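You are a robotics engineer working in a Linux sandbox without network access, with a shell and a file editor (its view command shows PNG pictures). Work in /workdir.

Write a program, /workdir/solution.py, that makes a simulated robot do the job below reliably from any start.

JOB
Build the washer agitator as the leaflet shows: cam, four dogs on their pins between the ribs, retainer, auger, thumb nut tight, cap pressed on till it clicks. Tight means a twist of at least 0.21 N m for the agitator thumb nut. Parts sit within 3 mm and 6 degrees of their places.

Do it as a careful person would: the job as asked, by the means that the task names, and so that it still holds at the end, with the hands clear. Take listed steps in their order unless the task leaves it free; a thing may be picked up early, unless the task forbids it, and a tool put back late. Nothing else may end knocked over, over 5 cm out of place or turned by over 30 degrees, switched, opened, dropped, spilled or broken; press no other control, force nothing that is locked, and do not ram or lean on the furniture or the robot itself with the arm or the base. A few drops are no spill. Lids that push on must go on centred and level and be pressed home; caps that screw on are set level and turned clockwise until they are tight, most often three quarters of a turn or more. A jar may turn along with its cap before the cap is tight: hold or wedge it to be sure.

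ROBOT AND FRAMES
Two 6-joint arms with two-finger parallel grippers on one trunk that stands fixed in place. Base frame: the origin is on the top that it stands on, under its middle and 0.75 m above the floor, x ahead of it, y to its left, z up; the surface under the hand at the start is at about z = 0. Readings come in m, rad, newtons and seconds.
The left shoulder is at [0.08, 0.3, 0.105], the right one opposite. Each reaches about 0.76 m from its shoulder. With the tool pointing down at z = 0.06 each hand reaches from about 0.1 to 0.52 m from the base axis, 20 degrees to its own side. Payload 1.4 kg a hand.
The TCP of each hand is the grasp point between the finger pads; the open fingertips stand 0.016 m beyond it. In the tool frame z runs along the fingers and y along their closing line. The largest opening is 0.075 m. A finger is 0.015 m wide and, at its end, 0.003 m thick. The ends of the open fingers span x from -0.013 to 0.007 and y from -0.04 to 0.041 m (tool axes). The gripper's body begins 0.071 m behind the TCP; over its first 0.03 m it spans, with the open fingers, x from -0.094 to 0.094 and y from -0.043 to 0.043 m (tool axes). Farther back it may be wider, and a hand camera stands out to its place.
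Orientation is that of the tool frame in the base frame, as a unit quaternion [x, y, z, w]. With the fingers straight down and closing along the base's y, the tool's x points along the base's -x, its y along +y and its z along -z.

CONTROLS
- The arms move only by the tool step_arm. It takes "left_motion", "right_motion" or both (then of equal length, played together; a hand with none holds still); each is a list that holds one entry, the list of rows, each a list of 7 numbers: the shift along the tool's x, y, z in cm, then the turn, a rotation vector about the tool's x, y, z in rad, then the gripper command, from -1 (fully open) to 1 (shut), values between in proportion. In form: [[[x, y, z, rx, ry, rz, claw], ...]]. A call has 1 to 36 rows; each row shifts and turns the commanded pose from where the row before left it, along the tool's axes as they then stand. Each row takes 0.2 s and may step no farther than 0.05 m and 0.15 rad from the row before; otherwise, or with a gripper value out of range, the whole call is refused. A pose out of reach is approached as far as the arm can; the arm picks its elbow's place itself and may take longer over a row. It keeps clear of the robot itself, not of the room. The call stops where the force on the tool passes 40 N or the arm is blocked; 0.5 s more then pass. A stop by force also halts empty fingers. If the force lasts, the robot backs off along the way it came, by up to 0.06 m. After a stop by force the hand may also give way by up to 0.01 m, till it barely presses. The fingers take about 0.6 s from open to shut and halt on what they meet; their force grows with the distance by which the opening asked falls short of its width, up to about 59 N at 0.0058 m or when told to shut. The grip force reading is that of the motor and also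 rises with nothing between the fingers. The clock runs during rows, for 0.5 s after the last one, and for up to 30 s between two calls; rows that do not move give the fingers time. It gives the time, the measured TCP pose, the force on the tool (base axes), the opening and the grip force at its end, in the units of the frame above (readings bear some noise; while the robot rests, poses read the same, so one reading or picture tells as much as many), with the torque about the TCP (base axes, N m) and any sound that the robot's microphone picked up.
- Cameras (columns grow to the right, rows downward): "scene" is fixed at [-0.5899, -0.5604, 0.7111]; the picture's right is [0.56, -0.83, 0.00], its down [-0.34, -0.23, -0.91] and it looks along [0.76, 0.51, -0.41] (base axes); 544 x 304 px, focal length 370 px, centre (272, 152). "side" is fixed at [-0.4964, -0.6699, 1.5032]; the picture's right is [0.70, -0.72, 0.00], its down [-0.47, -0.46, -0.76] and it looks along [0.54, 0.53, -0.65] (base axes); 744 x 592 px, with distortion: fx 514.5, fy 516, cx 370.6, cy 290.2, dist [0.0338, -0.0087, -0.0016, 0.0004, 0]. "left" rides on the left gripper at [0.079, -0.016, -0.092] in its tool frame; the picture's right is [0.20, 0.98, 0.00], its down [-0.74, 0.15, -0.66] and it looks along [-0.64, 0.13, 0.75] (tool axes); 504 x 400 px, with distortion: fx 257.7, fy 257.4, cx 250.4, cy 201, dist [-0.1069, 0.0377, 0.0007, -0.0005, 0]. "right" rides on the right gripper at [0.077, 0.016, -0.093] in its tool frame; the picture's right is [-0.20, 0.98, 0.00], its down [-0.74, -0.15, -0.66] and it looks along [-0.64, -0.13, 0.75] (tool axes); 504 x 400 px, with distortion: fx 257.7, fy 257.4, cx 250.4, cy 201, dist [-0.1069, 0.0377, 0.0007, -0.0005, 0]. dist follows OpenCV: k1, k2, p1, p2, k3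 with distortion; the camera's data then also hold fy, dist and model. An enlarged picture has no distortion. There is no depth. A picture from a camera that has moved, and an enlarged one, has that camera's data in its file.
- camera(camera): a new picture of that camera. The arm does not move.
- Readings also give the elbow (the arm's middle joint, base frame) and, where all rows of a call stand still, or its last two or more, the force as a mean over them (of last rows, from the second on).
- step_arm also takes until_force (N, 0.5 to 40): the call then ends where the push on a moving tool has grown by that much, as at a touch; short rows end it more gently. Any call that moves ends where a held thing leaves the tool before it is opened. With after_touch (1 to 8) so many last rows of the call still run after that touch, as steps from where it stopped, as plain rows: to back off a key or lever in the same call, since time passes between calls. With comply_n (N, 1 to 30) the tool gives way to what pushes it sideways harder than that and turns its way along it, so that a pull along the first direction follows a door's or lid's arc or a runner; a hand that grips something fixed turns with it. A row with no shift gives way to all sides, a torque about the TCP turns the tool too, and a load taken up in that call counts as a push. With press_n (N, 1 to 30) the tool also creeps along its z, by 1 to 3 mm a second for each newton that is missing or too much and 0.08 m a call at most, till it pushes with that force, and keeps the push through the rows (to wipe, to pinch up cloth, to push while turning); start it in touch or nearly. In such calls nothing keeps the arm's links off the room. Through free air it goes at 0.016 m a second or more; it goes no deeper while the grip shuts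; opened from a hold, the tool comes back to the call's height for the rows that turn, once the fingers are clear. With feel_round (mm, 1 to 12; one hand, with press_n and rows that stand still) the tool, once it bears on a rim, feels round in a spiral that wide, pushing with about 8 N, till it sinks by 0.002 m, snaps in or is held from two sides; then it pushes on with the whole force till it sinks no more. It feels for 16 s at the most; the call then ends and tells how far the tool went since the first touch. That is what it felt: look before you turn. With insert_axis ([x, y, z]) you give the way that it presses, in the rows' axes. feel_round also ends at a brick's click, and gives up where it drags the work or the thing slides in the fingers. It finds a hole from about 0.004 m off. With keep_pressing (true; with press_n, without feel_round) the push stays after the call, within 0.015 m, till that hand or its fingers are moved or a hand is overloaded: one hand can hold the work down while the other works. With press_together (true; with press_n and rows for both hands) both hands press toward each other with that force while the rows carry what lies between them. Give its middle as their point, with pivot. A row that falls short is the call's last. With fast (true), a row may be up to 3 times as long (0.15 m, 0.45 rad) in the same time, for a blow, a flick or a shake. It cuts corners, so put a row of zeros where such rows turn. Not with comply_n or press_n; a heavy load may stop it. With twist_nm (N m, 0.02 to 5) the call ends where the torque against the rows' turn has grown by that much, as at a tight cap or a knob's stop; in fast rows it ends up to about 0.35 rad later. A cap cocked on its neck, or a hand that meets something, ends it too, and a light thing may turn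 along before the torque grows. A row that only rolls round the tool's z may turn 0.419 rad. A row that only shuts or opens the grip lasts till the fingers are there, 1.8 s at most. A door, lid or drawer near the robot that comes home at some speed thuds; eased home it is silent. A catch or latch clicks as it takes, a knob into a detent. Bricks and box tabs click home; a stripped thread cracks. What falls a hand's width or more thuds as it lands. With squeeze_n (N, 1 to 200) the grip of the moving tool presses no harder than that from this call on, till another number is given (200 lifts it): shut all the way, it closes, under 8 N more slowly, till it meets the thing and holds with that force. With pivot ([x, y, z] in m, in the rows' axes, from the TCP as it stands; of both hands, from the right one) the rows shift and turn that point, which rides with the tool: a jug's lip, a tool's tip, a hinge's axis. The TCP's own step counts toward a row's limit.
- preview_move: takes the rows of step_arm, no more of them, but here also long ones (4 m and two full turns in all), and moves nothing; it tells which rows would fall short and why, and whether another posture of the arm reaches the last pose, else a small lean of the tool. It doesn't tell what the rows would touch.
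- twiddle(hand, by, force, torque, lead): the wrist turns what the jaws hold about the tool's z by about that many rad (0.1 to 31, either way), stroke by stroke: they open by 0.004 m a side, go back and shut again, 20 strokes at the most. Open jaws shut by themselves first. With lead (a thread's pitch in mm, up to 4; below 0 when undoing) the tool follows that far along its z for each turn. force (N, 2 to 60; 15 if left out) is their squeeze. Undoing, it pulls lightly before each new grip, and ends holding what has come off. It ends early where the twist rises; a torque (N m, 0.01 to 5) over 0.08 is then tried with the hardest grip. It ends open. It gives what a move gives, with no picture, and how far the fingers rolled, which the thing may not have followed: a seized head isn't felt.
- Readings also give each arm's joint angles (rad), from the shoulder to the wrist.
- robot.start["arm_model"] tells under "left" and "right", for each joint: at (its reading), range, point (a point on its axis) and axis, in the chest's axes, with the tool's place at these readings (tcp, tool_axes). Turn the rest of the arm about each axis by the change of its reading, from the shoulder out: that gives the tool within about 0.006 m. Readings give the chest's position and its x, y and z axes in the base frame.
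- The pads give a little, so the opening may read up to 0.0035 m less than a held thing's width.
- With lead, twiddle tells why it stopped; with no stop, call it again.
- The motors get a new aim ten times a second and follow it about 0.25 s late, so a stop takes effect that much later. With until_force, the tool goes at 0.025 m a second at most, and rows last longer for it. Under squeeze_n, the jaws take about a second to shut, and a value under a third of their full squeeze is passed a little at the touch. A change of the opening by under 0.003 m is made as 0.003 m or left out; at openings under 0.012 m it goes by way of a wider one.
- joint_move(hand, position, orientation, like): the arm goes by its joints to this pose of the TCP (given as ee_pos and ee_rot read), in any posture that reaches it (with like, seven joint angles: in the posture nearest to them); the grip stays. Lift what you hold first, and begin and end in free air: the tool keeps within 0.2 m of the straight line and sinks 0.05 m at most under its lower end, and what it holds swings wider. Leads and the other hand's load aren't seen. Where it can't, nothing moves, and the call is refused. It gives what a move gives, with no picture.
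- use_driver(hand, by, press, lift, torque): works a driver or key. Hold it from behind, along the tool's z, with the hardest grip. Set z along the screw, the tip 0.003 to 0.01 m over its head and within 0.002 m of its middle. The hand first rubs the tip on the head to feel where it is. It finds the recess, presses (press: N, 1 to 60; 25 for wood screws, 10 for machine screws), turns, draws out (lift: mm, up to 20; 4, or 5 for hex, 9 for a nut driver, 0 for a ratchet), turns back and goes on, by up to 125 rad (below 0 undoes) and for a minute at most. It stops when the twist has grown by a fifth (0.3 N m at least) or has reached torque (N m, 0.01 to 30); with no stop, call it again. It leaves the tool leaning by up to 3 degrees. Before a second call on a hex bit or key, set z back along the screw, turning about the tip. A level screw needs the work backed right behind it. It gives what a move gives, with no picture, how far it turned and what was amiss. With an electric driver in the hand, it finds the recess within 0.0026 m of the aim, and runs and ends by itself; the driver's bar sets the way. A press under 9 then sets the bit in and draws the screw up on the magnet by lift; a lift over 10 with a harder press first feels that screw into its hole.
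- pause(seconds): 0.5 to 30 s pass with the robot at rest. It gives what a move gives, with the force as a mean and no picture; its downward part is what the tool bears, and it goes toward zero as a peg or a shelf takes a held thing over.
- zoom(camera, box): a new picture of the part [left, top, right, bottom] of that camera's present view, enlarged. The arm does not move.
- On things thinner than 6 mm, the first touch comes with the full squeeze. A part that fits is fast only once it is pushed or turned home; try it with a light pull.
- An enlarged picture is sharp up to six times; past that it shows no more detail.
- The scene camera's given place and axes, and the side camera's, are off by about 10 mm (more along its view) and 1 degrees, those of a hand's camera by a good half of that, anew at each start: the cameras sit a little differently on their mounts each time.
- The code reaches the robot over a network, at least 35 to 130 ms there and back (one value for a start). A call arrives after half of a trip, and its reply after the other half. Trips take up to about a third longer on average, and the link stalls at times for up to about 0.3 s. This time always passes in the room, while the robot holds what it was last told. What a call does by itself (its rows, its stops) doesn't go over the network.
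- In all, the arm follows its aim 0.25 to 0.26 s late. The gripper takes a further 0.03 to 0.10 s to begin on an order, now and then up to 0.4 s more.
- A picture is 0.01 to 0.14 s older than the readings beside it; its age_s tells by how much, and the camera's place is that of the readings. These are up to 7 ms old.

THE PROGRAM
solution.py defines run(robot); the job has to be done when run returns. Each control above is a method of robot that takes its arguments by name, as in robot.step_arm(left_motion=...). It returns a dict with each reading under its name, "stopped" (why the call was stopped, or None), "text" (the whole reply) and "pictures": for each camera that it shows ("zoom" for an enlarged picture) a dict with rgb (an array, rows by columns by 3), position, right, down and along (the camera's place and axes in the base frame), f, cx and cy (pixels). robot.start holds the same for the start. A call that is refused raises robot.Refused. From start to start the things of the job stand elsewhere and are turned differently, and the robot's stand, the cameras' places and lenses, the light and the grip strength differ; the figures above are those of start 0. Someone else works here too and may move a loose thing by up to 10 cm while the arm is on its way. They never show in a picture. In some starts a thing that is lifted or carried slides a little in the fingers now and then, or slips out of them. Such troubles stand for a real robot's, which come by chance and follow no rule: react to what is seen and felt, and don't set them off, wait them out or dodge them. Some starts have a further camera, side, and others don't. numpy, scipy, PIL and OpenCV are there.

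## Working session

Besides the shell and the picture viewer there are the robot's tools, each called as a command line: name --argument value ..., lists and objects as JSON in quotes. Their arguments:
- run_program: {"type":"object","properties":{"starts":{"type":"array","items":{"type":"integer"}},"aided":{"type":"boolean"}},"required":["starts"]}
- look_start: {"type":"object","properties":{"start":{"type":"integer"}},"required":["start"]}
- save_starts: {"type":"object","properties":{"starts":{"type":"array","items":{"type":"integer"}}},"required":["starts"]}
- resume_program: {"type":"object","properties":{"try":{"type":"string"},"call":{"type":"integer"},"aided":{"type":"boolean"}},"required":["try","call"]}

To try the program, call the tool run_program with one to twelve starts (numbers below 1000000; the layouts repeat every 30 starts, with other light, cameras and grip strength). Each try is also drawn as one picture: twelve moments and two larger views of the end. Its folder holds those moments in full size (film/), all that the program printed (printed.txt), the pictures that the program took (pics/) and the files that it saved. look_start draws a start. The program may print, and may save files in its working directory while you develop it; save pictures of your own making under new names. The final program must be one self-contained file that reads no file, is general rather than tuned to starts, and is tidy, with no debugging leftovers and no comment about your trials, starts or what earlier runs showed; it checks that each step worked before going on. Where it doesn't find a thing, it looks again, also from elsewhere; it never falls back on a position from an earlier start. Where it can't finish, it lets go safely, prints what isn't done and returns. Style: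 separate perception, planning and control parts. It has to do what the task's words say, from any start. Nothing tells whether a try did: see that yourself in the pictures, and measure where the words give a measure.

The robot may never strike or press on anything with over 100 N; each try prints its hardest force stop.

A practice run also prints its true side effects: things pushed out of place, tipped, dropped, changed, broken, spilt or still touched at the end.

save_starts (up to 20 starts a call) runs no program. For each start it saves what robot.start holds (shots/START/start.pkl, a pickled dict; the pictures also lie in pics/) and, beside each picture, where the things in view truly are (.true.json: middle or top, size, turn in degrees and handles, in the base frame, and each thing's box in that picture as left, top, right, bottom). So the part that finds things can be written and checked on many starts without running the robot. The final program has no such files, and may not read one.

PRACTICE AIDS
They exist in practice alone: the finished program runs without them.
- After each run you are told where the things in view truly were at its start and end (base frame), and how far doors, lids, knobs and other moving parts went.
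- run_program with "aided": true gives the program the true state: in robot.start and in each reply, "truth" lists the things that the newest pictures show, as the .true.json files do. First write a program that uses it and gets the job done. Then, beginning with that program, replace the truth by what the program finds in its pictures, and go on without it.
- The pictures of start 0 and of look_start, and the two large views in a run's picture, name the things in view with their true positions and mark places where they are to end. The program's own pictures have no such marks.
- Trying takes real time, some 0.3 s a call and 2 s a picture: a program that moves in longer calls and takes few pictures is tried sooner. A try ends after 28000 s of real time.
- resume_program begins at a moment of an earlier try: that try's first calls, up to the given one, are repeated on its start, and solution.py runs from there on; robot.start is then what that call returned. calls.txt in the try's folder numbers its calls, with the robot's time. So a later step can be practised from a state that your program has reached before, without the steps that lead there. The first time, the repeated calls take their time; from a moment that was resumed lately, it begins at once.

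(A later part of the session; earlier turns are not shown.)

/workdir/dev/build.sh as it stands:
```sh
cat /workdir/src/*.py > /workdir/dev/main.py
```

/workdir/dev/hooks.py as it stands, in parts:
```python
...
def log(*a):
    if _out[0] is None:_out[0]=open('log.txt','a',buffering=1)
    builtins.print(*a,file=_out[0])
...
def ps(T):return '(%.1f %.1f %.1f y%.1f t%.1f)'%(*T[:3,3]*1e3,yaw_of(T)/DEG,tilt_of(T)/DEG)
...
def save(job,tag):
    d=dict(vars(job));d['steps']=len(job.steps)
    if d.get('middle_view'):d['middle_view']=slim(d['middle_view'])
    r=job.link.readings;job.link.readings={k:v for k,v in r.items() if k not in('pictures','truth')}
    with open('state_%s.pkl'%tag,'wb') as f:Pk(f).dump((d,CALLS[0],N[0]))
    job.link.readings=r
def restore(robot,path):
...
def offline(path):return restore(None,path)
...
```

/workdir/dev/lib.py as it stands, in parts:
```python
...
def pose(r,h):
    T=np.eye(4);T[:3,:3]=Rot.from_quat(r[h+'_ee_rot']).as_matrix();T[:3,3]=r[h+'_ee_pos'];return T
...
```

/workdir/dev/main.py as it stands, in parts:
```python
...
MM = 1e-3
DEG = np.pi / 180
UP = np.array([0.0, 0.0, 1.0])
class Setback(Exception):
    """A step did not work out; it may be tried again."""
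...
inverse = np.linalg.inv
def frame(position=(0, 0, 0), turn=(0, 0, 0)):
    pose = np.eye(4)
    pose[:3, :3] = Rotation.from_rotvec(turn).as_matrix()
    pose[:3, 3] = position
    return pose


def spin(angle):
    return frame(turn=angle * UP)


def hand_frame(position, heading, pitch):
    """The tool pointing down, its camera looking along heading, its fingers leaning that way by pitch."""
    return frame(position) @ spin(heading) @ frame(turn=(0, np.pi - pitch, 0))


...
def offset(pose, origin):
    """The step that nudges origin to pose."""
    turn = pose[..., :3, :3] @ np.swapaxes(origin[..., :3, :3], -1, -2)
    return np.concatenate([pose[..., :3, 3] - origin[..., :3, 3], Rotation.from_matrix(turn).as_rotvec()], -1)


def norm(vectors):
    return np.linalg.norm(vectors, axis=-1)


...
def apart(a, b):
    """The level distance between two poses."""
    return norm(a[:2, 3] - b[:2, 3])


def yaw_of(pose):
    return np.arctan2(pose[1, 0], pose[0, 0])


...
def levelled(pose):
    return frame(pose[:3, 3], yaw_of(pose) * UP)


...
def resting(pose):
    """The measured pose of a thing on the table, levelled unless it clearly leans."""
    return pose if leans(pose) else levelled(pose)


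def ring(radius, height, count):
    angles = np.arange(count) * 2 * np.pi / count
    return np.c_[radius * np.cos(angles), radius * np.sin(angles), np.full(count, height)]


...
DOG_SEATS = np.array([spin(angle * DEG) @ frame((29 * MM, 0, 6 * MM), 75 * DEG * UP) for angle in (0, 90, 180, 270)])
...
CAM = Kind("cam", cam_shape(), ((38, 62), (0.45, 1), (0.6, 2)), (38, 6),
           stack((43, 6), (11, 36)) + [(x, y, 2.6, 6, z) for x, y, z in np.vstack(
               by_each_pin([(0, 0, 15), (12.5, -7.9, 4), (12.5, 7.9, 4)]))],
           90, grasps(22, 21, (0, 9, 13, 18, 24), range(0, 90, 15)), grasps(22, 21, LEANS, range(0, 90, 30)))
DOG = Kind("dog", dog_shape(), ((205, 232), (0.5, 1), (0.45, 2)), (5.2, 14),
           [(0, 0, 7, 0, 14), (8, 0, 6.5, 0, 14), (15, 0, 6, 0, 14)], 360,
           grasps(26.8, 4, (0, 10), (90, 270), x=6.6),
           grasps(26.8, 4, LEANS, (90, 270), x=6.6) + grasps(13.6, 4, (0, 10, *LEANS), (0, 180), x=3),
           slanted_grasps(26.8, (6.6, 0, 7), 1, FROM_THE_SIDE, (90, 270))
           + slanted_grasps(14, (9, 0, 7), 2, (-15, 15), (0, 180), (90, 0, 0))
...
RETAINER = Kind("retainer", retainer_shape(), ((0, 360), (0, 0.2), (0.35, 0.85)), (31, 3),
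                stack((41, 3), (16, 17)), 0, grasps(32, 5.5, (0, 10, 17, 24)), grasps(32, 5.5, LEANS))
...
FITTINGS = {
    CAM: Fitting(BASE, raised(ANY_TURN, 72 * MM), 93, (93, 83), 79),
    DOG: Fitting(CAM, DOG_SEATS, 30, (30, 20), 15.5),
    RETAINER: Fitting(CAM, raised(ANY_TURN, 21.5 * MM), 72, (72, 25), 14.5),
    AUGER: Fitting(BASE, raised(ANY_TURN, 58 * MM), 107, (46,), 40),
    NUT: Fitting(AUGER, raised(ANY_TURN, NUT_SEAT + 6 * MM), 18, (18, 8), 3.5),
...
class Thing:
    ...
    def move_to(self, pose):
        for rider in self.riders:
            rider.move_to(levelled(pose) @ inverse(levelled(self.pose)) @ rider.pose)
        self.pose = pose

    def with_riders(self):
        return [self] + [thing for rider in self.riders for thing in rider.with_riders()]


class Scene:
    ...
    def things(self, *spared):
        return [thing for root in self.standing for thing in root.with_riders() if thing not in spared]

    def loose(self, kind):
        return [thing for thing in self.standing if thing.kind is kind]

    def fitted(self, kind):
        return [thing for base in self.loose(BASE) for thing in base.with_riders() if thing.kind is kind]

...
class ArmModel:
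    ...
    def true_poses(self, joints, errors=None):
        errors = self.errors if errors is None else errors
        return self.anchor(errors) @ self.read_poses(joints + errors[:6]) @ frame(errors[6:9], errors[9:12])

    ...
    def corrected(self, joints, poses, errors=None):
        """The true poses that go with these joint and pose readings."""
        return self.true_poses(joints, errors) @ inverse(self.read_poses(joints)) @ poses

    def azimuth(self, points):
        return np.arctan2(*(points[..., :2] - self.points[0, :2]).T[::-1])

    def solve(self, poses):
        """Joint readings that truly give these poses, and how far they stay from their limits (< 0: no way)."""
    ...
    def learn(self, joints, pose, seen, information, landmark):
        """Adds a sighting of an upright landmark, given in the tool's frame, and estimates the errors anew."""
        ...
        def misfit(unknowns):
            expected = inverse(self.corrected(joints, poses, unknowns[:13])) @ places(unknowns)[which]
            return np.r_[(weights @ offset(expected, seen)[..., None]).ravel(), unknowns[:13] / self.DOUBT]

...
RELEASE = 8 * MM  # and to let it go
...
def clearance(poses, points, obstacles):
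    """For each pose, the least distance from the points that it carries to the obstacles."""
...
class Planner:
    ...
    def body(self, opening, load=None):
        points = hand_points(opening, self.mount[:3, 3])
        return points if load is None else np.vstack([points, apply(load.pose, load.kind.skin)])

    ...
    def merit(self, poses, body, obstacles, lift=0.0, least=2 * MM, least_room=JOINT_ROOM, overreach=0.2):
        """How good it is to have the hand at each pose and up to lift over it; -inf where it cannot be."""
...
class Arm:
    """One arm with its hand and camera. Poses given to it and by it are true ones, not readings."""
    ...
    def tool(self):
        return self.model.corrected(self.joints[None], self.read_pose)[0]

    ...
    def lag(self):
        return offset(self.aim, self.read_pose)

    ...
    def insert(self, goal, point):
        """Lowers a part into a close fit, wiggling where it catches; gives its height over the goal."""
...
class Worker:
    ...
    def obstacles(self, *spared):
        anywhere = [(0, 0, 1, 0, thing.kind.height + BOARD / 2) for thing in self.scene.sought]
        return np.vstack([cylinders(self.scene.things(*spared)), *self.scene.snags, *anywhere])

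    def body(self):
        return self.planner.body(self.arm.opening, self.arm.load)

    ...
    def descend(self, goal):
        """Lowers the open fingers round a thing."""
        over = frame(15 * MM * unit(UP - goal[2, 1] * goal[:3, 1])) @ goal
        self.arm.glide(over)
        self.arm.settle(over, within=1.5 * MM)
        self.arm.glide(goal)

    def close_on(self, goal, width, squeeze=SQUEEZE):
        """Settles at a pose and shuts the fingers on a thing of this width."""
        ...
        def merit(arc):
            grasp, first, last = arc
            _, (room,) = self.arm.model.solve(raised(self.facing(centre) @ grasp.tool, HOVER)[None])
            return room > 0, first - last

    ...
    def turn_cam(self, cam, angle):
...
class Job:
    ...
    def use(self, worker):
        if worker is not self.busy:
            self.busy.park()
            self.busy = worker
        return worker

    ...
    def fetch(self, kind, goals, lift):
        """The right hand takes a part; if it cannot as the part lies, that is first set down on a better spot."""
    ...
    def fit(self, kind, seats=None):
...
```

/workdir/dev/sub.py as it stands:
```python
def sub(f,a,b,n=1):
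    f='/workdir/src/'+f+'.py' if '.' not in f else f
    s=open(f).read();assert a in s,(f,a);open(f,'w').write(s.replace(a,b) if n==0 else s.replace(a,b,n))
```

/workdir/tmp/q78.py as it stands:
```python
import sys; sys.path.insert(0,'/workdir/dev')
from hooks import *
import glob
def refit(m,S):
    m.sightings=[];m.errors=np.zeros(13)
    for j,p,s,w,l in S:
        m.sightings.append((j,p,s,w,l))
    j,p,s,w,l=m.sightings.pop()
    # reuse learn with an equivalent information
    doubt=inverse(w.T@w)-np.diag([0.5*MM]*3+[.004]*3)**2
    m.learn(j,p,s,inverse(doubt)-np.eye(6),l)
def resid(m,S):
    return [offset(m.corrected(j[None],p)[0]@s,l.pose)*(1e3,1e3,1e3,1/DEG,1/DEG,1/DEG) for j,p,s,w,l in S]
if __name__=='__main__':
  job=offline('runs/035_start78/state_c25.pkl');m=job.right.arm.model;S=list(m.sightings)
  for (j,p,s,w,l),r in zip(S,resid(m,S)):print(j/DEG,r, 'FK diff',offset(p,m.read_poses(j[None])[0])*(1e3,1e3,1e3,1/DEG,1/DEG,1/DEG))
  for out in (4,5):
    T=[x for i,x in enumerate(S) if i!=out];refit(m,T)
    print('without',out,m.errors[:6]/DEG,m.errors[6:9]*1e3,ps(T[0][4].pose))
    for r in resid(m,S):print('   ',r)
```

View /workdir/tmp/m111.png

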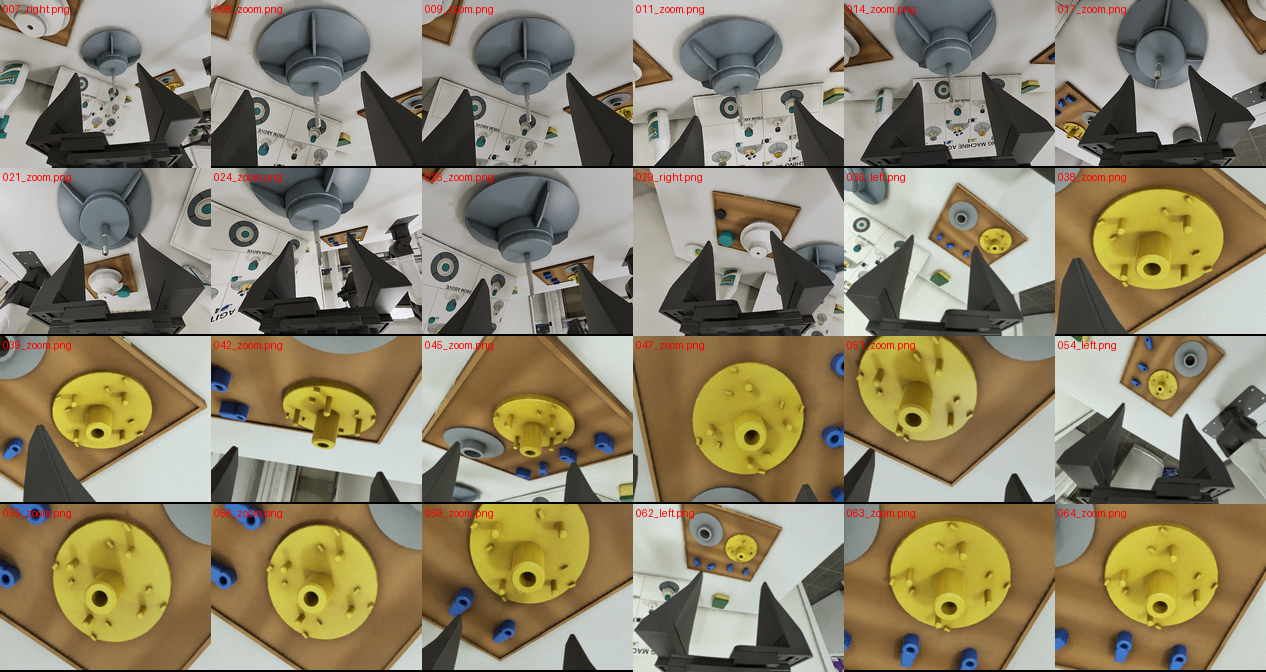

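```bash
cd /workdir; for s in 122 125; do echo "--- $s"; grep -B5 -A9 '^!!.*Trying' runs/040_start$s/log.txt | cut -c1-190; done; echo; grep -B7 -A12 '^!!.*no grasp' runs/040_start111/log.txt | cut -c1-190; cat tmp/q78g.py
```

```text
--- 122
   c505-506 check_seat [ 0.4  0.1 -0.4  0.2  0.1 -6.3] base [ 211 -101   76] y84.0 t0; cam [ 210 -101   90] y34.0 t0; dog [188 -78  85] y-161.0 t0; dog [233 -78  85] y107.0 t0; dog [ 188 -12
== c506 fit the auger t=703 cpu=113 wall=13:21:42 rss=213
  #118 c510 sight auger 0.79 (261.3 -327.1 8.4 y-83.3 t0.6) d [-1.3  0.  -0. ] [-0.3  0.5 -4.4] 0.3s
   c518-518 drive SHORT right [ -0.1 -13.4   6.5  18.2  -4.4  58.1] [-10.9 -13.2 121.2  75.6 104.2 111. ] [ -6.4 -12.8 122.4  76.1 104.6 119.1]
   c519-518 settle [  0.9  12.2  -6.2 -27.1  -1.9 -54.5] lag [ -0.1 -13.4   6.5]
!! c518 Trying to fit the auger: the fingertips are held up.
== c518 recover right opening 66.5
  #119 c524 sight base 0.71 (213.5 -91.0 -0.7 y-7.4 t0.2) d [0.3 0.2 0. ] [0.2 0.1 0.1] 0.4s
  #120 c527 sight auger 0.77 (262.3 -324.8 8.8 y-83.1 t0.3) d [1.  2.2 0.4] [0.1 0.3 0.3] 0.3s
   c531-531 settle [-0.3  0.5 -0.   1.3  3.5  0.3] lag [ 1.1 -0.9  2.4]
   c532-532 shut 51.8 mm 22 N
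  #121 c534 sight_load auger 0.74 (21.5 0.5 78.4 y-1.1 t160.1) d [0.5 0.5 0.1] [-0.3  0.1 -0.9] 0.3s
   c525-534 take right auger (262.3 -324.8 8.8 y-83.1 t0.3)
  #122 c536 sight_load auger 0.72 (21.5 0.6 78.5 y-1.3 t160.1) d [-0.   0.1  0.2] [-0.2  0.  -0.2] 0.4s
  #123 c543 sight_load auger 0.71 (21.6 0.5 78.6 y-0.8 t160.0) d [ 0.1 -0.   0. ] [0.2 0.1 0.5] 0.4s
--- 125
  #100 c438 sight cam 0.73 (219.4 -126.2 71.9 y-174.4 t0.4) d [-0.4  0.4  0.1] [ 0.4  0.3 -0.4] 0.7s
   c437-438 check_seat [ 0.3 -0.3 -0.1 -0.2  0.2 -0.6] base [ 217 -131   76] y168.0 t0; cam [ 217 -131   90] y6.0 t0; dog [ 208 -101   85] y170.0 t0; dog [ 248 -121   85] y80.0 t0; dog [ 187
== c438 fit the retainer t=589 cpu=92 wall=13:18:59 rss=213
  #101 c441 sight retainer 0.77 (296.9 149.0 10.3 y57.7 t0.7) d [3.3 5.7 2.7] [ 0.7  0.1 -0. ] 0.3s
   c445-454 settle [-0.9 -2.1 -4.2 -6.9  3.9 -1.2] lag [1.  0.8 2.3]
!! c454 Trying to fit the retainer: the fingertips are held up.
== c454 recover right opening 47.0
  #102 c459 sight base 0.80 (219.3 -125.3 -0.2 y-12.7 t0.4) d [-0.1  0.9  0.2] [0.4 0.2 0. ] 0.3s
  #103 c462 sight retainer 0.79 (296.6 149.3 9.8 y117.4 t1.0) d [-0.3  0.3 -0.5] [ 1.   0.2 -0.3] 0.3s
   c475-475 settle [ 0.6  0.2  1.2  6.4 -3.2 -0.2] lag [-1.1 -0.3 -2.5]
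   c476-476 shut 30.4 mm 24 N
  #104 c478 sight_load retainer 0.80 (2.6 -0.1 21.1 y179.8 t164.1) d [ 1.4 -0.1 -1. ] [ 0.1 -0.2 -0.2] 0.2s
   c460-478 take right retainer (296.6 149.3 9.8 y117.4 t1.0)
  #105 c480 sight_load retainer 0.80 (2.3 -0.1 21.9 y-180.0 t164.0) d [-0.3  0.   0.8] [-0.2  0.1  0.3] 0.3s
  #106 c482 sight cam 0.79 (220.1 -126.3 72.0 y-174.6 t0.5) d [ 0.8 -1.1 -0. ] [ 0.5  0.2 -0.2] 0.8s

   c403-403 settle [ 0.2 -0.1  0.3 -2.9  0.4  0. ] lag [-0.4 -0.2  3.7]
   c404-404 shut 25.9 mm 25 N
  #97 c406 sight_load dog 0.79 (-0.4 -6.6 18.0 y90.1 t179.6) d [-0.4 -0.   0.1] [0.1 0.1 0.2] 0.3s
   c397-406 take left dog (150.3 0.3 4.9 y14.8 t0.2)
  #98 c408 sight_load dog 0.78 (-0.3 -6.6 17.9 y90.2 t179.5) d [ 0.1  0.  -0.1] [ 0. -0.  0.] 0.3s
   c411-413 lower [ 0.4  0.2 -4.5 -0.6 -0.4 -7.8] lag [-0.6 -0.3  7.9] F [ 0.1 -0.6  4.6]
  #99 c417 sight dog 0.71 (179.4 0.8 5.4 y30.5 t0.2) d [-0.2  1.   0.9] [-0.1  0.2  0. ] 0.4s
!! c418 Trying to fit dog 3: no grasp suits the dog.
== c418 recover right opening 28.9
  #100 c423 sight base 0.79 (376.5 -80.4 0.1 y2.8 t0.1) d [1.1 0.1 0.4] [ 0.1 -0.1  0.4] 0.3s
  #101 c426 sight cam 0.82 (375.7 -81.5 71.2 y-172.2 t0.1) d [-0.8 -1.1 -0.7] [0.1 0.1 2.2] 0.7s
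  #102 c430 sight cam 0.83 (374.4 -80.6 71.4 y-172.0 t0.2) d [-1.4  0.9  0.2] [ 0.2 -0.   0.2] 0.7s
   c431-432 settle [ 0.2  0.2  0.6  5.9 -4.6  1.5] lag [ 0.1 -3.2 -3.5]
   c433-433 shut 21.5 mm 6 N
   c434-434 swing -30 False (371.9 -81.6 113.4 y-159.0 t170.1) F [-1.8 -1.3 -0.2] T [3. 0. 5.] op 21.5
  #103 c438 sight cam 0.79 (376.1 -80.7 71.3 y158.4 t0.1) d [ 1.7 -0.1 -0.1] [0.1 0.  0.4] 0.7s
  #104 c442 sight dog 0.73 (178.7 -0.2 4.3 y30.4 t0.2) d [-0.8 -0.9 -1.2] [-0.2  0.  -0.1] 0.6s
   c446-446 settle [-0.6  0.2 -0.1  6.7  7.3 -2. ] lag [ 1.7 -1.8  3.7]
   c447-447 shut 25.9 mm 25 N
  #105 c449 sight_load dog 0.80 (-0.2 -6.7 18.2 y90.2 t179.4) d [-0.  -0.1 -0.3] [0.5 0.3 0.1] 0.3s
import sys,re; sys.path.insert(0,'/workdir/dev');sys.path.insert(0,'/workdir/tmp')
from q78 import *
import glob
rows=[];runs=[]
for d in sorted(glob.glob('runs/0[23]*_start*')):
    fs=sorted(glob.glob(d+'/state_c[0-9]*.pkl'),key=lambda f:int(f.split('_c')[-1][:-4]))
    if len(fs)<3 or d[5:8] in('034',) or int(d[5:8])<29:continue
    job=offline(fs[1])
    w=job.right;m=w.arm.model;R=resid(m,m.sightings);rad=[]
    for i,(x,r) in enumerate(zip(m.sightings,R)):
        T,P,A=m.chain(x[0][None]);u=np.cross(A[0,1],UP);u=u*np.sign(u@(P[0,3]-P[0,2]));rad.append([(P[0,k]-P[0,0])@u*1e3 for k in(3,4)])
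        rows.append((round(rad[-1][1]),round(rad[-1][0]),round(float(norm(r[:3])),1),d[5:],i,x[0]/DEG))
    L=open(d+'/log.txt').read();L=L[L.find('fit dog 1'):]
    ds=[norm([float(v) for v in x.split()][:2]) for x in re.findall(r'sight (?:cam|base|auger) 0\.[5-9]\d \(.*?\) d \[(.*?)\]',L)]
    t=re.search(r'base \[ *(-?\d+) +(-?\d+)',open(d+'/truth.txt').read().split('\nc2')[1]) if os.path.exists(d+'/truth.txt') else None
    e=(m.sightings[-1][4].pose[:2,3]*1e3-(int(t[1]),int(t[2]))) if t else None
    if ds:runs.append((round(float(np.percentile(ds,95)),1),round(float(max(ds)),1),round(max(float(norm(r[:3])) for r in R),1),d[5:],e,norm(m.sightings[-1][4].pose[:2,3]-m.points[0,:2]).round(3)))
rows.sort(key=lambda r:r[0])
for r in rows[:34]:print(*r)
print(np.percentile([r[0] for r in rows],[10,25,50,75]))
runs.sort(key=lambda r:-r[0])
for r in runs[:16]:print(*r)
print(np.median([r[0] for r in runs]))
```

```bash
cd /workdir; sed -n '/fit dog 3/,/no grasp/p' runs/040_start111/log.txt | grep -E "take|==|sight dog|swing" | cut -c1-150; ls runs/040_start111 | grep state | tr '\n' ' '; cat > tmp/q111.py <<'E'
import sys;sys.path.insert(0,'/workdir/dev')
import main;from main import *
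import hooks
np.set_printoptions(precision=2)
job=hooks.offline('/workdir/runs/040_start111/state_r418.pkl')
for t in job.scene.things():print(t.kind.name,hooks.ps(t.pose))
w=job.right;planner=w.planner
(cam,)=job.scene.fitted(CAM)
free = np.array([seat for seat in DOG_SEATS if all(apart(cam.pose @ seat, dog.pose) > 15 * MM for dog in cam.riders)])
goals=levelled(cam.pose)@free;lift=FITTINGS[DOG].clear
for name,ob in (('spared',w.obstacles(*cam.with_riders(),*job.scene.loose(DOG))),('all',w.obstacles())):
    for g in DOG.grasps:print(name,planner.merit(goals@g.tool,planner.body(g.width+RELEASE),ob,lift),clearance(goals@g.tool,planner.body(g.width+RELEASE),ob)*1e3,w.arm.model.solve(goals@g.tool)[1])
ob=w.obstacles(*cam.with_riders(),*job.scene.loose(DOG))
for a in range(-90,91,30):print(a,max(planner.merit(levelled(cam.pose)@spin(a*DEG)@free@g.tool,planner.body(g.width+RELEASE),ob,lift).max() for g in DOG.grasps))
E
python3 tmp/q111.py
```

```text
== c309 fit dog 3 t=492 cpu=103 wall=13:17:12 rss=214
   c323-323 swing -90 False (374.3 -80.1 109.9 y170.9 t169.4) F [ 0.8 -2.2  0.9] T [ 6. -4.  5.] op 21.1
  #84 c331 sight dog 0.63 (356.7 322.6 8.6 y-2.7 t0.1) d [-4.1 -0.8  7.3] [-0.1 -0.   0.8] 0.7s
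   c329-339 take left dog (356.7 322.6 8.6 y-2.7 t0.1)
  #87 c351 sight dog 0.74 (150.2 0.7 5.0 y14.9 t0.2) d [0.5 1.3 0.4] [-0.2  0.1  0. ] 0.4s
  #88 c354 sight dog 0.74 (150.9 0.6 4.9 y15.0 t0.2) d [ 0.7 -0.1 -0.1] [-0.2 -0.   0.1] 0.6s
   c352-363 take left dog (150.9 0.6 4.9 y15.0 t0.2)
  #91 c374 sight dog 0.73 (180.1 -0.5 5.7 y30.3 t0.2) d [-0.7  0.8  1.2] [-0.1  0.2 -0.1] 0.4s
  #92 c377 sight dog 0.78 (180.3 -0.7 4.8 y30.5 t0.1) d [ 0.1 -0.2 -0.8] [-0.1  0.1  0.2] 0.5s
   c375-384 take left dog (180.3 -0.7 4.8 y30.5 t0.1)
  #95 c396 sight dog 0.72 (149.5 0.3 5.3 y14.5 t0.3) d [-0.6  0.6  0.6] [-0.3  0.1 -0. ] 0.3s
  #96 c399 sight dog 0.78 (150.3 0.3 4.9 y14.8 t0.2) d [ 0.7  0.1 -0.4] [-0.2  0.   0.3] 0.5s
   c397-406 take left dog (150.3 0.3 4.9 y14.8 t0.2)
  #99 c417 sight dog 0.71 (179.4 0.8 5.4 y30.5 t0.2) d [-0.2  1.   0.9] [-0.1  0.2  0. ] 0.4s
state_c1005.pkl state_c1021.pkl state_c166.pkl state_c2.pkl state_c232.pkl state_c29.pkl state_c309.pkl state_c506.pkl state_c585.pkl state_c59.pkl state_c649.pkl state_c737.pkl state_c781.pkl state_c970.pkl state_r418.pkl state_r657.pkl state_r677.pkl state_r68.pkl base (375.4 -80.5 -0.4 y2.4 t0.1)
cam (375.4 -80.5 71.5 y-174.8 t0.2)
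dog (404.3 -77.9 77.5 y80.2 t0.0)
dog (372.8 -51.6 77.5 y170.7 t0.0)
auger (306.3 -336.7 8.3 y-69.9 t0.5)
cap (375.5 -434.0 8.5 y7.0 t0.5)
thumb nut (295.7 -480.8 2.0 y-3.1 t0.1)
retainer (261.6 242.1 7.7 y6.1 t0.1)
dog (359.8 377.6 1.4 y-3.2 t0.0)
dog (179.4 0.8 5.4 y30.5 t0.2)
spared [-inf -inf] [-1.77 -1.92] [0.15 0.11]
spared [-inf -inf] [-1.43 -1.6 ] [0.32 0.27]
spared [-inf -inf] [9.73 9.73] [-0.22 -0.08]
spared [-inf -inf] [1.91 1.91] [-0.3  -0.16]
all [-inf -inf] [-3.14 -3.19] [0.15 0.11]
all [-inf -inf] [-1.43 -1.6 ] [0.32 0.27]
all [-inf -inf] [3.82 3.82] [-0.22 -0.08]
all [-inf -inf] [1.91 1.91] [-0.3  -0.16]
-90 -inf
-60 -inf
-30 1.3848175538191125
0 -inf
30 -inf
60 -inf
90 -inf
```

```bash
cd /workdir; cat > tmp/qmove.py <<'E'
import sys,glob;sys.path.insert(0,'/workdir/dev')
import main;from main import *
import hooks,pickle
np.set_printoptions(precision=1)
rng=np.random.default_rng(0)
def residuals(m):
    J,P,S,W,L=zip(*m.sightings);E=inverse(m.corrected(np.array(J),np.array(P)))@np.array([l.pose for l in L])
    return norm((np.array(W)@offset(E,np.array(S))[...,None])[...,0])
def replay(m0,S,k=99,D=np.eye(4)):
    m=copy.copy(m0);m.errors=np.zeros(13);m.sightings=[];lm=Thing(CAM,S[0][4].pose.copy());out=[]
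    for i,(j,p,seen,w,l) in enumerate(S):
        if i>=k:seen=seen@D
        doubt=inverse(w.T@w)-np.diag([0.5 * MM] * 3 + [0.004] * 3) ** 2
        t=m.corrected(j[None],p)[0]@seen;lm.pose=frame((*t[:2,3],l.pose[2,3]),yaw_of(t)*UP)
        m.learn(j,p,seen,inverse(doubt)-np.eye(6),lm);out.append(residuals(m).max())
    return m,np.array(out)
def harm(m,m0,hand):
    s=1 if hand=='left' else -1
    T=np.array([hand_frame((x,y,z),m0.azimuth(np.array((x,y,z))),.2) for x,y,z in((.2,.06,.03),(.25,.12*s,.12),(.33,.35*s,.03))]);q=m0.solve(T)[0]
    d=offset(m.true_poses(q),T);return norm(d[:,:3]).max()*1e3,norm(d[:,3:5]).max()/DEG
nat=[];mov=[]
for d in sorted(glob.glob('runs/03[5-9]_*')+glob.glob('runs/04*')+glob.glob('runs/03[13]_*')):
    fs=sorted(glob.glob(d+'/state_c[0-9]*.pkl'),key=lambda f:int(f.split('_c')[-1][:-4]))
    if len(fs)<6:continue
    job=hooks.offline(fs[2])
    for w in job.workers:
        m0=w.arm.model;S=m0.sightings
        if len({id(s[4]) for s in S})>1:continue
        m,o=replay(m0,S);nat.append((o.max(),d[5:],w.arm.hand,o))
        for _ in range(2):
            k=rng.integers(1,7);r=rng.uniform(.004,.028 if k<3 else .02);D=frame(r*ring(1,0,360)[rng.integers(360)],rng.choice([0,1])*rng.normal()*.1*UP)
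            m2,o=replay(m0,S,k,D);mov.append((k,r*1e3,yaw_of(D)/DEG,o.max(),o[-1],*harm(m2,m,w.arm.hand)))
nat.sort(key=lambda x:-x[0])
for n in nat[:10]:print('%.1f'%n[0],*n[1:])
print(len(nat),np.percentile([n[0] for n in nat],[10,50,90]))
mov=np.array(mov);np.save('tmp/mov.npy',mov)
for thr in (4,5,6,8,99):
    u=mov[mov[:,3]<thr];print(thr,'undetected',len(u),'of',len(mov),'harm mm',np.sort(u[:,5])[::-1][:6],'deg',np.sort(u[:,6])[::-1][:4],'false alarms',sum(n[0]>thr for n in nat))
E
timeout 570 python3 tmp/qmove.py
```

```text
65.0 031_start28 right [ 0.1  3.4 65.  43.7 42.4 44.4 44.1]
38.1 035_start77 left [ 0.1 37.1 38.  38.  38.  38.1 38.1]
37.9 033_start70 right [ 0.1  0.6  0.7  1.1  1.  37.9 36.7]
34.3 035_start80 right [ 0.1  0.8  2.2  2.4  9.9 33.7 34.3]
31.2 035_start78 right [ 0.1  1.3  2.5  3.3 30.2 31.2 31.1]
29.9 031_start45 right [ 0.   1.   2.2  2.5  2.6  2.6 29.9]
28.6 033_start72 right [ 0.   2.3  1.9  2.8 27.2 28.5 28.6]
7.2 035_start81 right [0.  1.  1.7 1.8 6.  6.7 7.2]
6.5 037_start78 right [0.1 1.5 2.5 3.2 4.5 5.6 6.5]
6.3 035_start76 right [0.  1.6 1.9 2.1 2.8 2.5 6.3]
106 [2.2 2.9 5.4]
4 undetected 1 of 212 harm mm [4.9] deg [0.1] false alarms 20
5 undetected 2 of 212 harm mm [6.  4.9] deg [0.2 0.1] false alarms 15
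6 undetected 3 of 212 harm mm [6.  4.9 1.6] deg [0.2 0.1 0.1] false alarms 10
8 undetected 12 of 212 harm mm [15.3  6.9  6.   4.9  4.6  2.2] deg [0.2 0.2 0.2 0.2] false alarms 7
99 undetected 212 of 212 harm mm [30.8 20.8 19.4 18.7 16.3 16.2] deg [2.1 1.2 1.  1. ] false alarms 0
```

```bash
cd /workdir; cat > tmp/e41.py <<'E'
import sys;sys.path.insert(0,'/workdir/dev')
from sub import sub
sub('40_model','''        """Adds a sighting of an upright landmark, given in the tool's frame, and estimates the errors anew."""
''','''        """Adds a sighting of an upright landmark, given in the tool's frame, and estimates the errors anew.

        Gives the misfit of the worst sighting, in multiples of its doubt.
        """
''')
sub('40_model','''            landmark.pose = place
''','''            landmark.pose = place
        return norm(misfit(best)[:-13].reshape(-1, 6)).max()
''')
sub('70_skills','''        arm, scene, postures = self.arm, self.scene, []
''','''        arm, scene, postures, tolerance = self.arm, self.scene, [], 6
''')
sub('70_skills','''        for _ in range(14):
            if thing in scene.sought:''','''        for _ in range(24):
            if thing in scene.sought:''')
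sub('70_skills','''            arm.model.learn(arm.joints, arm.read_pose, inverse(arm.tool) @ fit.pose, axes.T @ fit.information @ axes,
                            landmark)
            thing.move_to(landmark.pose)
''','''            misfit = arm.model.learn(arm.joints, arm.read_pose, inverse(arm.tool) @ fit.pose,
                                     axes.T @ fit.information @ axes, landmark)
            thing.move_to(landmark.pose)
            if misfit > tolerance:  # the views contradict each other, as when the thing is moved between them
                arm.model.sightings, postures, tolerance = [], [], 1.5 * tolerance
''')
sub('70_skills','''            if apart(thing.pose, planned) < 13 * MM:
                break
        self.descend(resting(thing.pose) @ grasp.tool)
        self.close_on(resting(thing.pose) @ grasp.tool, grasp.width)
''','''            tool = resting(thing.pose) @ grasp.tool
            if apart(thing.pose, planned) < 13 * MM and arm.model.solve(tool[None])[1].min() > 0:
                break
        self.descend(tool)
        self.close_on(tool, grasp.width)
''')
sub('80_job','''        angle = max(np.arange(-90, 91, 30) * DEG, key=merit)
        if angle:
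            self.use(self.right).turn_cam(cam, angle)
        self.fit(DOG, free)
''','''        for _ in range(3):
            angle = max(np.arange(-90, 91, 15) * DEG, key=merit)
            if angle:
                self.use(self.right).turn_cam(cam, angle)
            if merit(0) > -np.inf:
                return self.fit(DOG, free)
        raise Setback("no free pin can be brought within reach")
''')
E
python3 tmp/e41.py; sh dev/build.sh; awk 'length>120{print FILENAME": "FNR": "length}' src/*.py; cat > solution.py <<'E'
import sys; sys.path.insert(0,'/workdir/dev')
from hooks import *
import main
def run(robot):
    job=restore(robot,'/workdir/runs/040_start125/state_c438.pkl')
    old=Arm.shift_aim
    def sh(a,step,*p):
        t=a.tool;r=a.read_pose;old(a,step,*p);log('     step',step*1e3,'true',offset(a.tool,t)*1e3,'read',offset(a.read_pose,r)[:3]*1e3,'lag',a.lag[:3]*1e3,'q',a.joints/DEG)
    Arm.shift_aim=sh
    w=job.right;(cam,)=job.scene.fitted(CAM);f=FITTINGS[RETAINER]
    try:job.fetch(RETAINER,levelled(cam.pose)@f.seats,f.clear)
    except Setback as e:log(e)
E
```

```text
(no output)
```

resume_program --try "040_start125" --call 438 --aided true

```text
start 125: the program ran to its end; ended at 602 s after 11 calls; force stops 0; side effects: ag retainer is still touched; picture: runs/041_start125/film.png
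truly, at the start (base frame, m): agitator base middle [0.217, -0.131, 0.076], turned 168.0 degrees; agitator cam middle [0.276, 0.253, 0.026], turned -90.0 degrees; agitator dog middle [0.373, 0.273, 0.015], turned 0.0 degrees; agitator dog middle [0.373, 0.221, 0.015], turned 0.0 degrees; agitator dog middle [0.373, 0.169, 0.015], turned 0.0 degrees; agitator dog middle [0.373, 0.117, 0.015], turned 0.0 degrees; dog retainer middle [0.293, 0.143, 0.017], turned -171.0 degrees; agitator auger middle [0.29, -0.455, 0.05], turned -73.0 degrees; agitator thumb nut middle [0.282, -0.577, 0.016], turned -73.0 degrees; agitator cap middle [0.365, -0.549, 0.024], turned -73.0 degrees; dog parts board middle [0.32, 0.195, 0.006], turned -90.0 degrees; dish sponge middle [0.568, 0.202, 0.016]; spray bottle trigger middle [0.556, -0.443, 0.225], turned to -0.0 degrees (shut 0.0, open 20.0); auger parts board middle [0.302, -0.493, 0.006], turned -73.0 degrees; spray bottle middle [0.592, -0.448, 0.135], turned -8.0 degrees; washing machine agitator leaflet middle [0.574, -0.103, 0.133], turned -91.0 degrees
truly, at the end (base frame, m): agitator base middle [0.217, -0.131, 0.076], turned 168.0 degrees; agitator cam middle [0.217, -0.131, 0.09], turned 6.0 degrees; agitator dog middle [0.208, -0.101, 0.085], turned 170.0 degrees; agitator dog middle [0.248, -0.121, 0.085], turned 80.0 degrees; agitator dog middle [0.187, -0.14, 0.085], turned -99.0 degrees; agitator dog middle [0.228, -0.161, 0.085], turned -10.0 degrees; dog retainer middle [0.293, 0.142, 0.052], turned -171.0 degrees; agitator auger middle [0.29, -0.455, 0.05], turned -73.0 degrees; agitator thumb nut middle [0.282, -0.577, 0.016], turned -73.0 degrees; agitator cap middle [0.365, -0.549, 0.024], turned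 -73.0 degrees; dog parts board middle [0.32, 0.195, 0.006], turned -90.0 degrees; dish sponge middle [0.568, 0.202, 0.016]; washing machine agitator leaflet middle [0.574, -0.103, 0.133], turned -91.0 degrees; pizza box back wall middle [0.345, 0.091, -0.348], turned to -0.0 degrees (shut 90.0, open 0.0); pizza box lid middle [0.345, 0.218, -0.348], turned to 0.0 degrees (shut 90.0, open 0.0); pizza box left lid wing middle [0.228, 0.221, -0.348], turned to 0.0 degrees (shut 90.0, open 0.0)
truly, parts that move: spray bottle trigger turns from 0 (shut) to 20 (open) degrees: -0 at the start, -0 to -0 on the way, -0 at the end; pizza box left lid wing turns from 90 (shut) to 0 (open) degrees: 0 at the start, 0 to 0 on the way, 0 at the end; pizza box back wall turns from 90 (shut) to 0 (open) degrees: -0 at the start, -0 to -0 on the way, -0 at the end; pizza box lid turns from 90 (shut) to 0 (open) degrees: 0 at the start, 0 to 0 on the way, 0 at the end
```

```bash
cd /workdir; ls; wc -l src/*.py; sh dev/build.sh; diff <(cat tmp/solution_039.py) dev/main.py
```

```text
dev
pics
runs
shots
solution.py
src
start0
tmp
  117 src/10_geometry.py
  168 src/20_shapes.py
  192 src/25_kinds.py
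  261 src/30_vision.py
  103 src/40_model.py
  191 src/50_planning.py
  194 src/60_control.py
  481 src/70_skills.py
  258 src/80_job.py
 1965 total
815c815,818
<         """Adds a sighting of an upright landmark, given in the tool's frame, and estimates the errors anew."""
---
>         """Adds a sighting of an upright landmark, given in the tool's frame, and estimates the errors anew.
> 
>         Gives the misfit of the worst sighting, in multiples of its doubt.
>         """
835a839
>         return norm(misfit(best)[:-13].reshape(-1, 6)).max()
1380c1384
<         arm, scene, postures = self.arm, self.scene, []
---
>         arm, scene, postures, tolerance = self.arm, self.scene, [], 6
1383c1387
<         for _ in range(14):
---
>         for _ in range(24):
1404,1405c1408,1409
<             arm.model.learn(arm.joints, arm.read_pose, inverse(arm.tool) @ fit.pose, axes.T @ fit.information @ axes,
<                             landmark)
---
>             misfit = arm.model.learn(arm.joints, arm.read_pose, inverse(arm.tool) @ fit.pose,
>                                      axes.T @ fit.information @ axes, landmark)
1406a1411,1412
>             if misfit > tolerance:  # the views contradict each other, as when the thing is moved between them
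>                 arm.model.sightings, postures, tolerance = [], [], 1.5 * tolerance
1467c1473,1474
<             if apart(thing.pose, planned) < 13 * MM:
---
>             tool = resting(thing.pose) @ grasp.tool
>             if apart(thing.pose, planned) < 13 * MM and arm.model.solve(tool[None])[1].min() > 0:
1469,1470c1476,1477
<         self.descend(resting(thing.pose) @ grasp.tool)
<         self.close_on(resting(thing.pose) @ grasp.tool, grasp.width)
---
>         self.descend(tool)
>         self.close_on(tool, grasp.width)
1926,1929c1933,1939
<         angle = max(np.arange(-90, 91, 30) * DEG, key=merit)
<         if angle:
<             self.use(self.right).turn_cam(cam, angle)
<         self.fit(DOG, free)
---
>         for _ in range(3):
>             angle = max(np.arange(-90, 91, 15) * DEG, key=merit)
>             if angle:
>                 self.use(self.right).turn_cam(cam, angle)
>             if merit(0) > -np.inf:
>                 return self.fit(DOG, free)
>         raise Setback("no free pin can be brought within reach")
```

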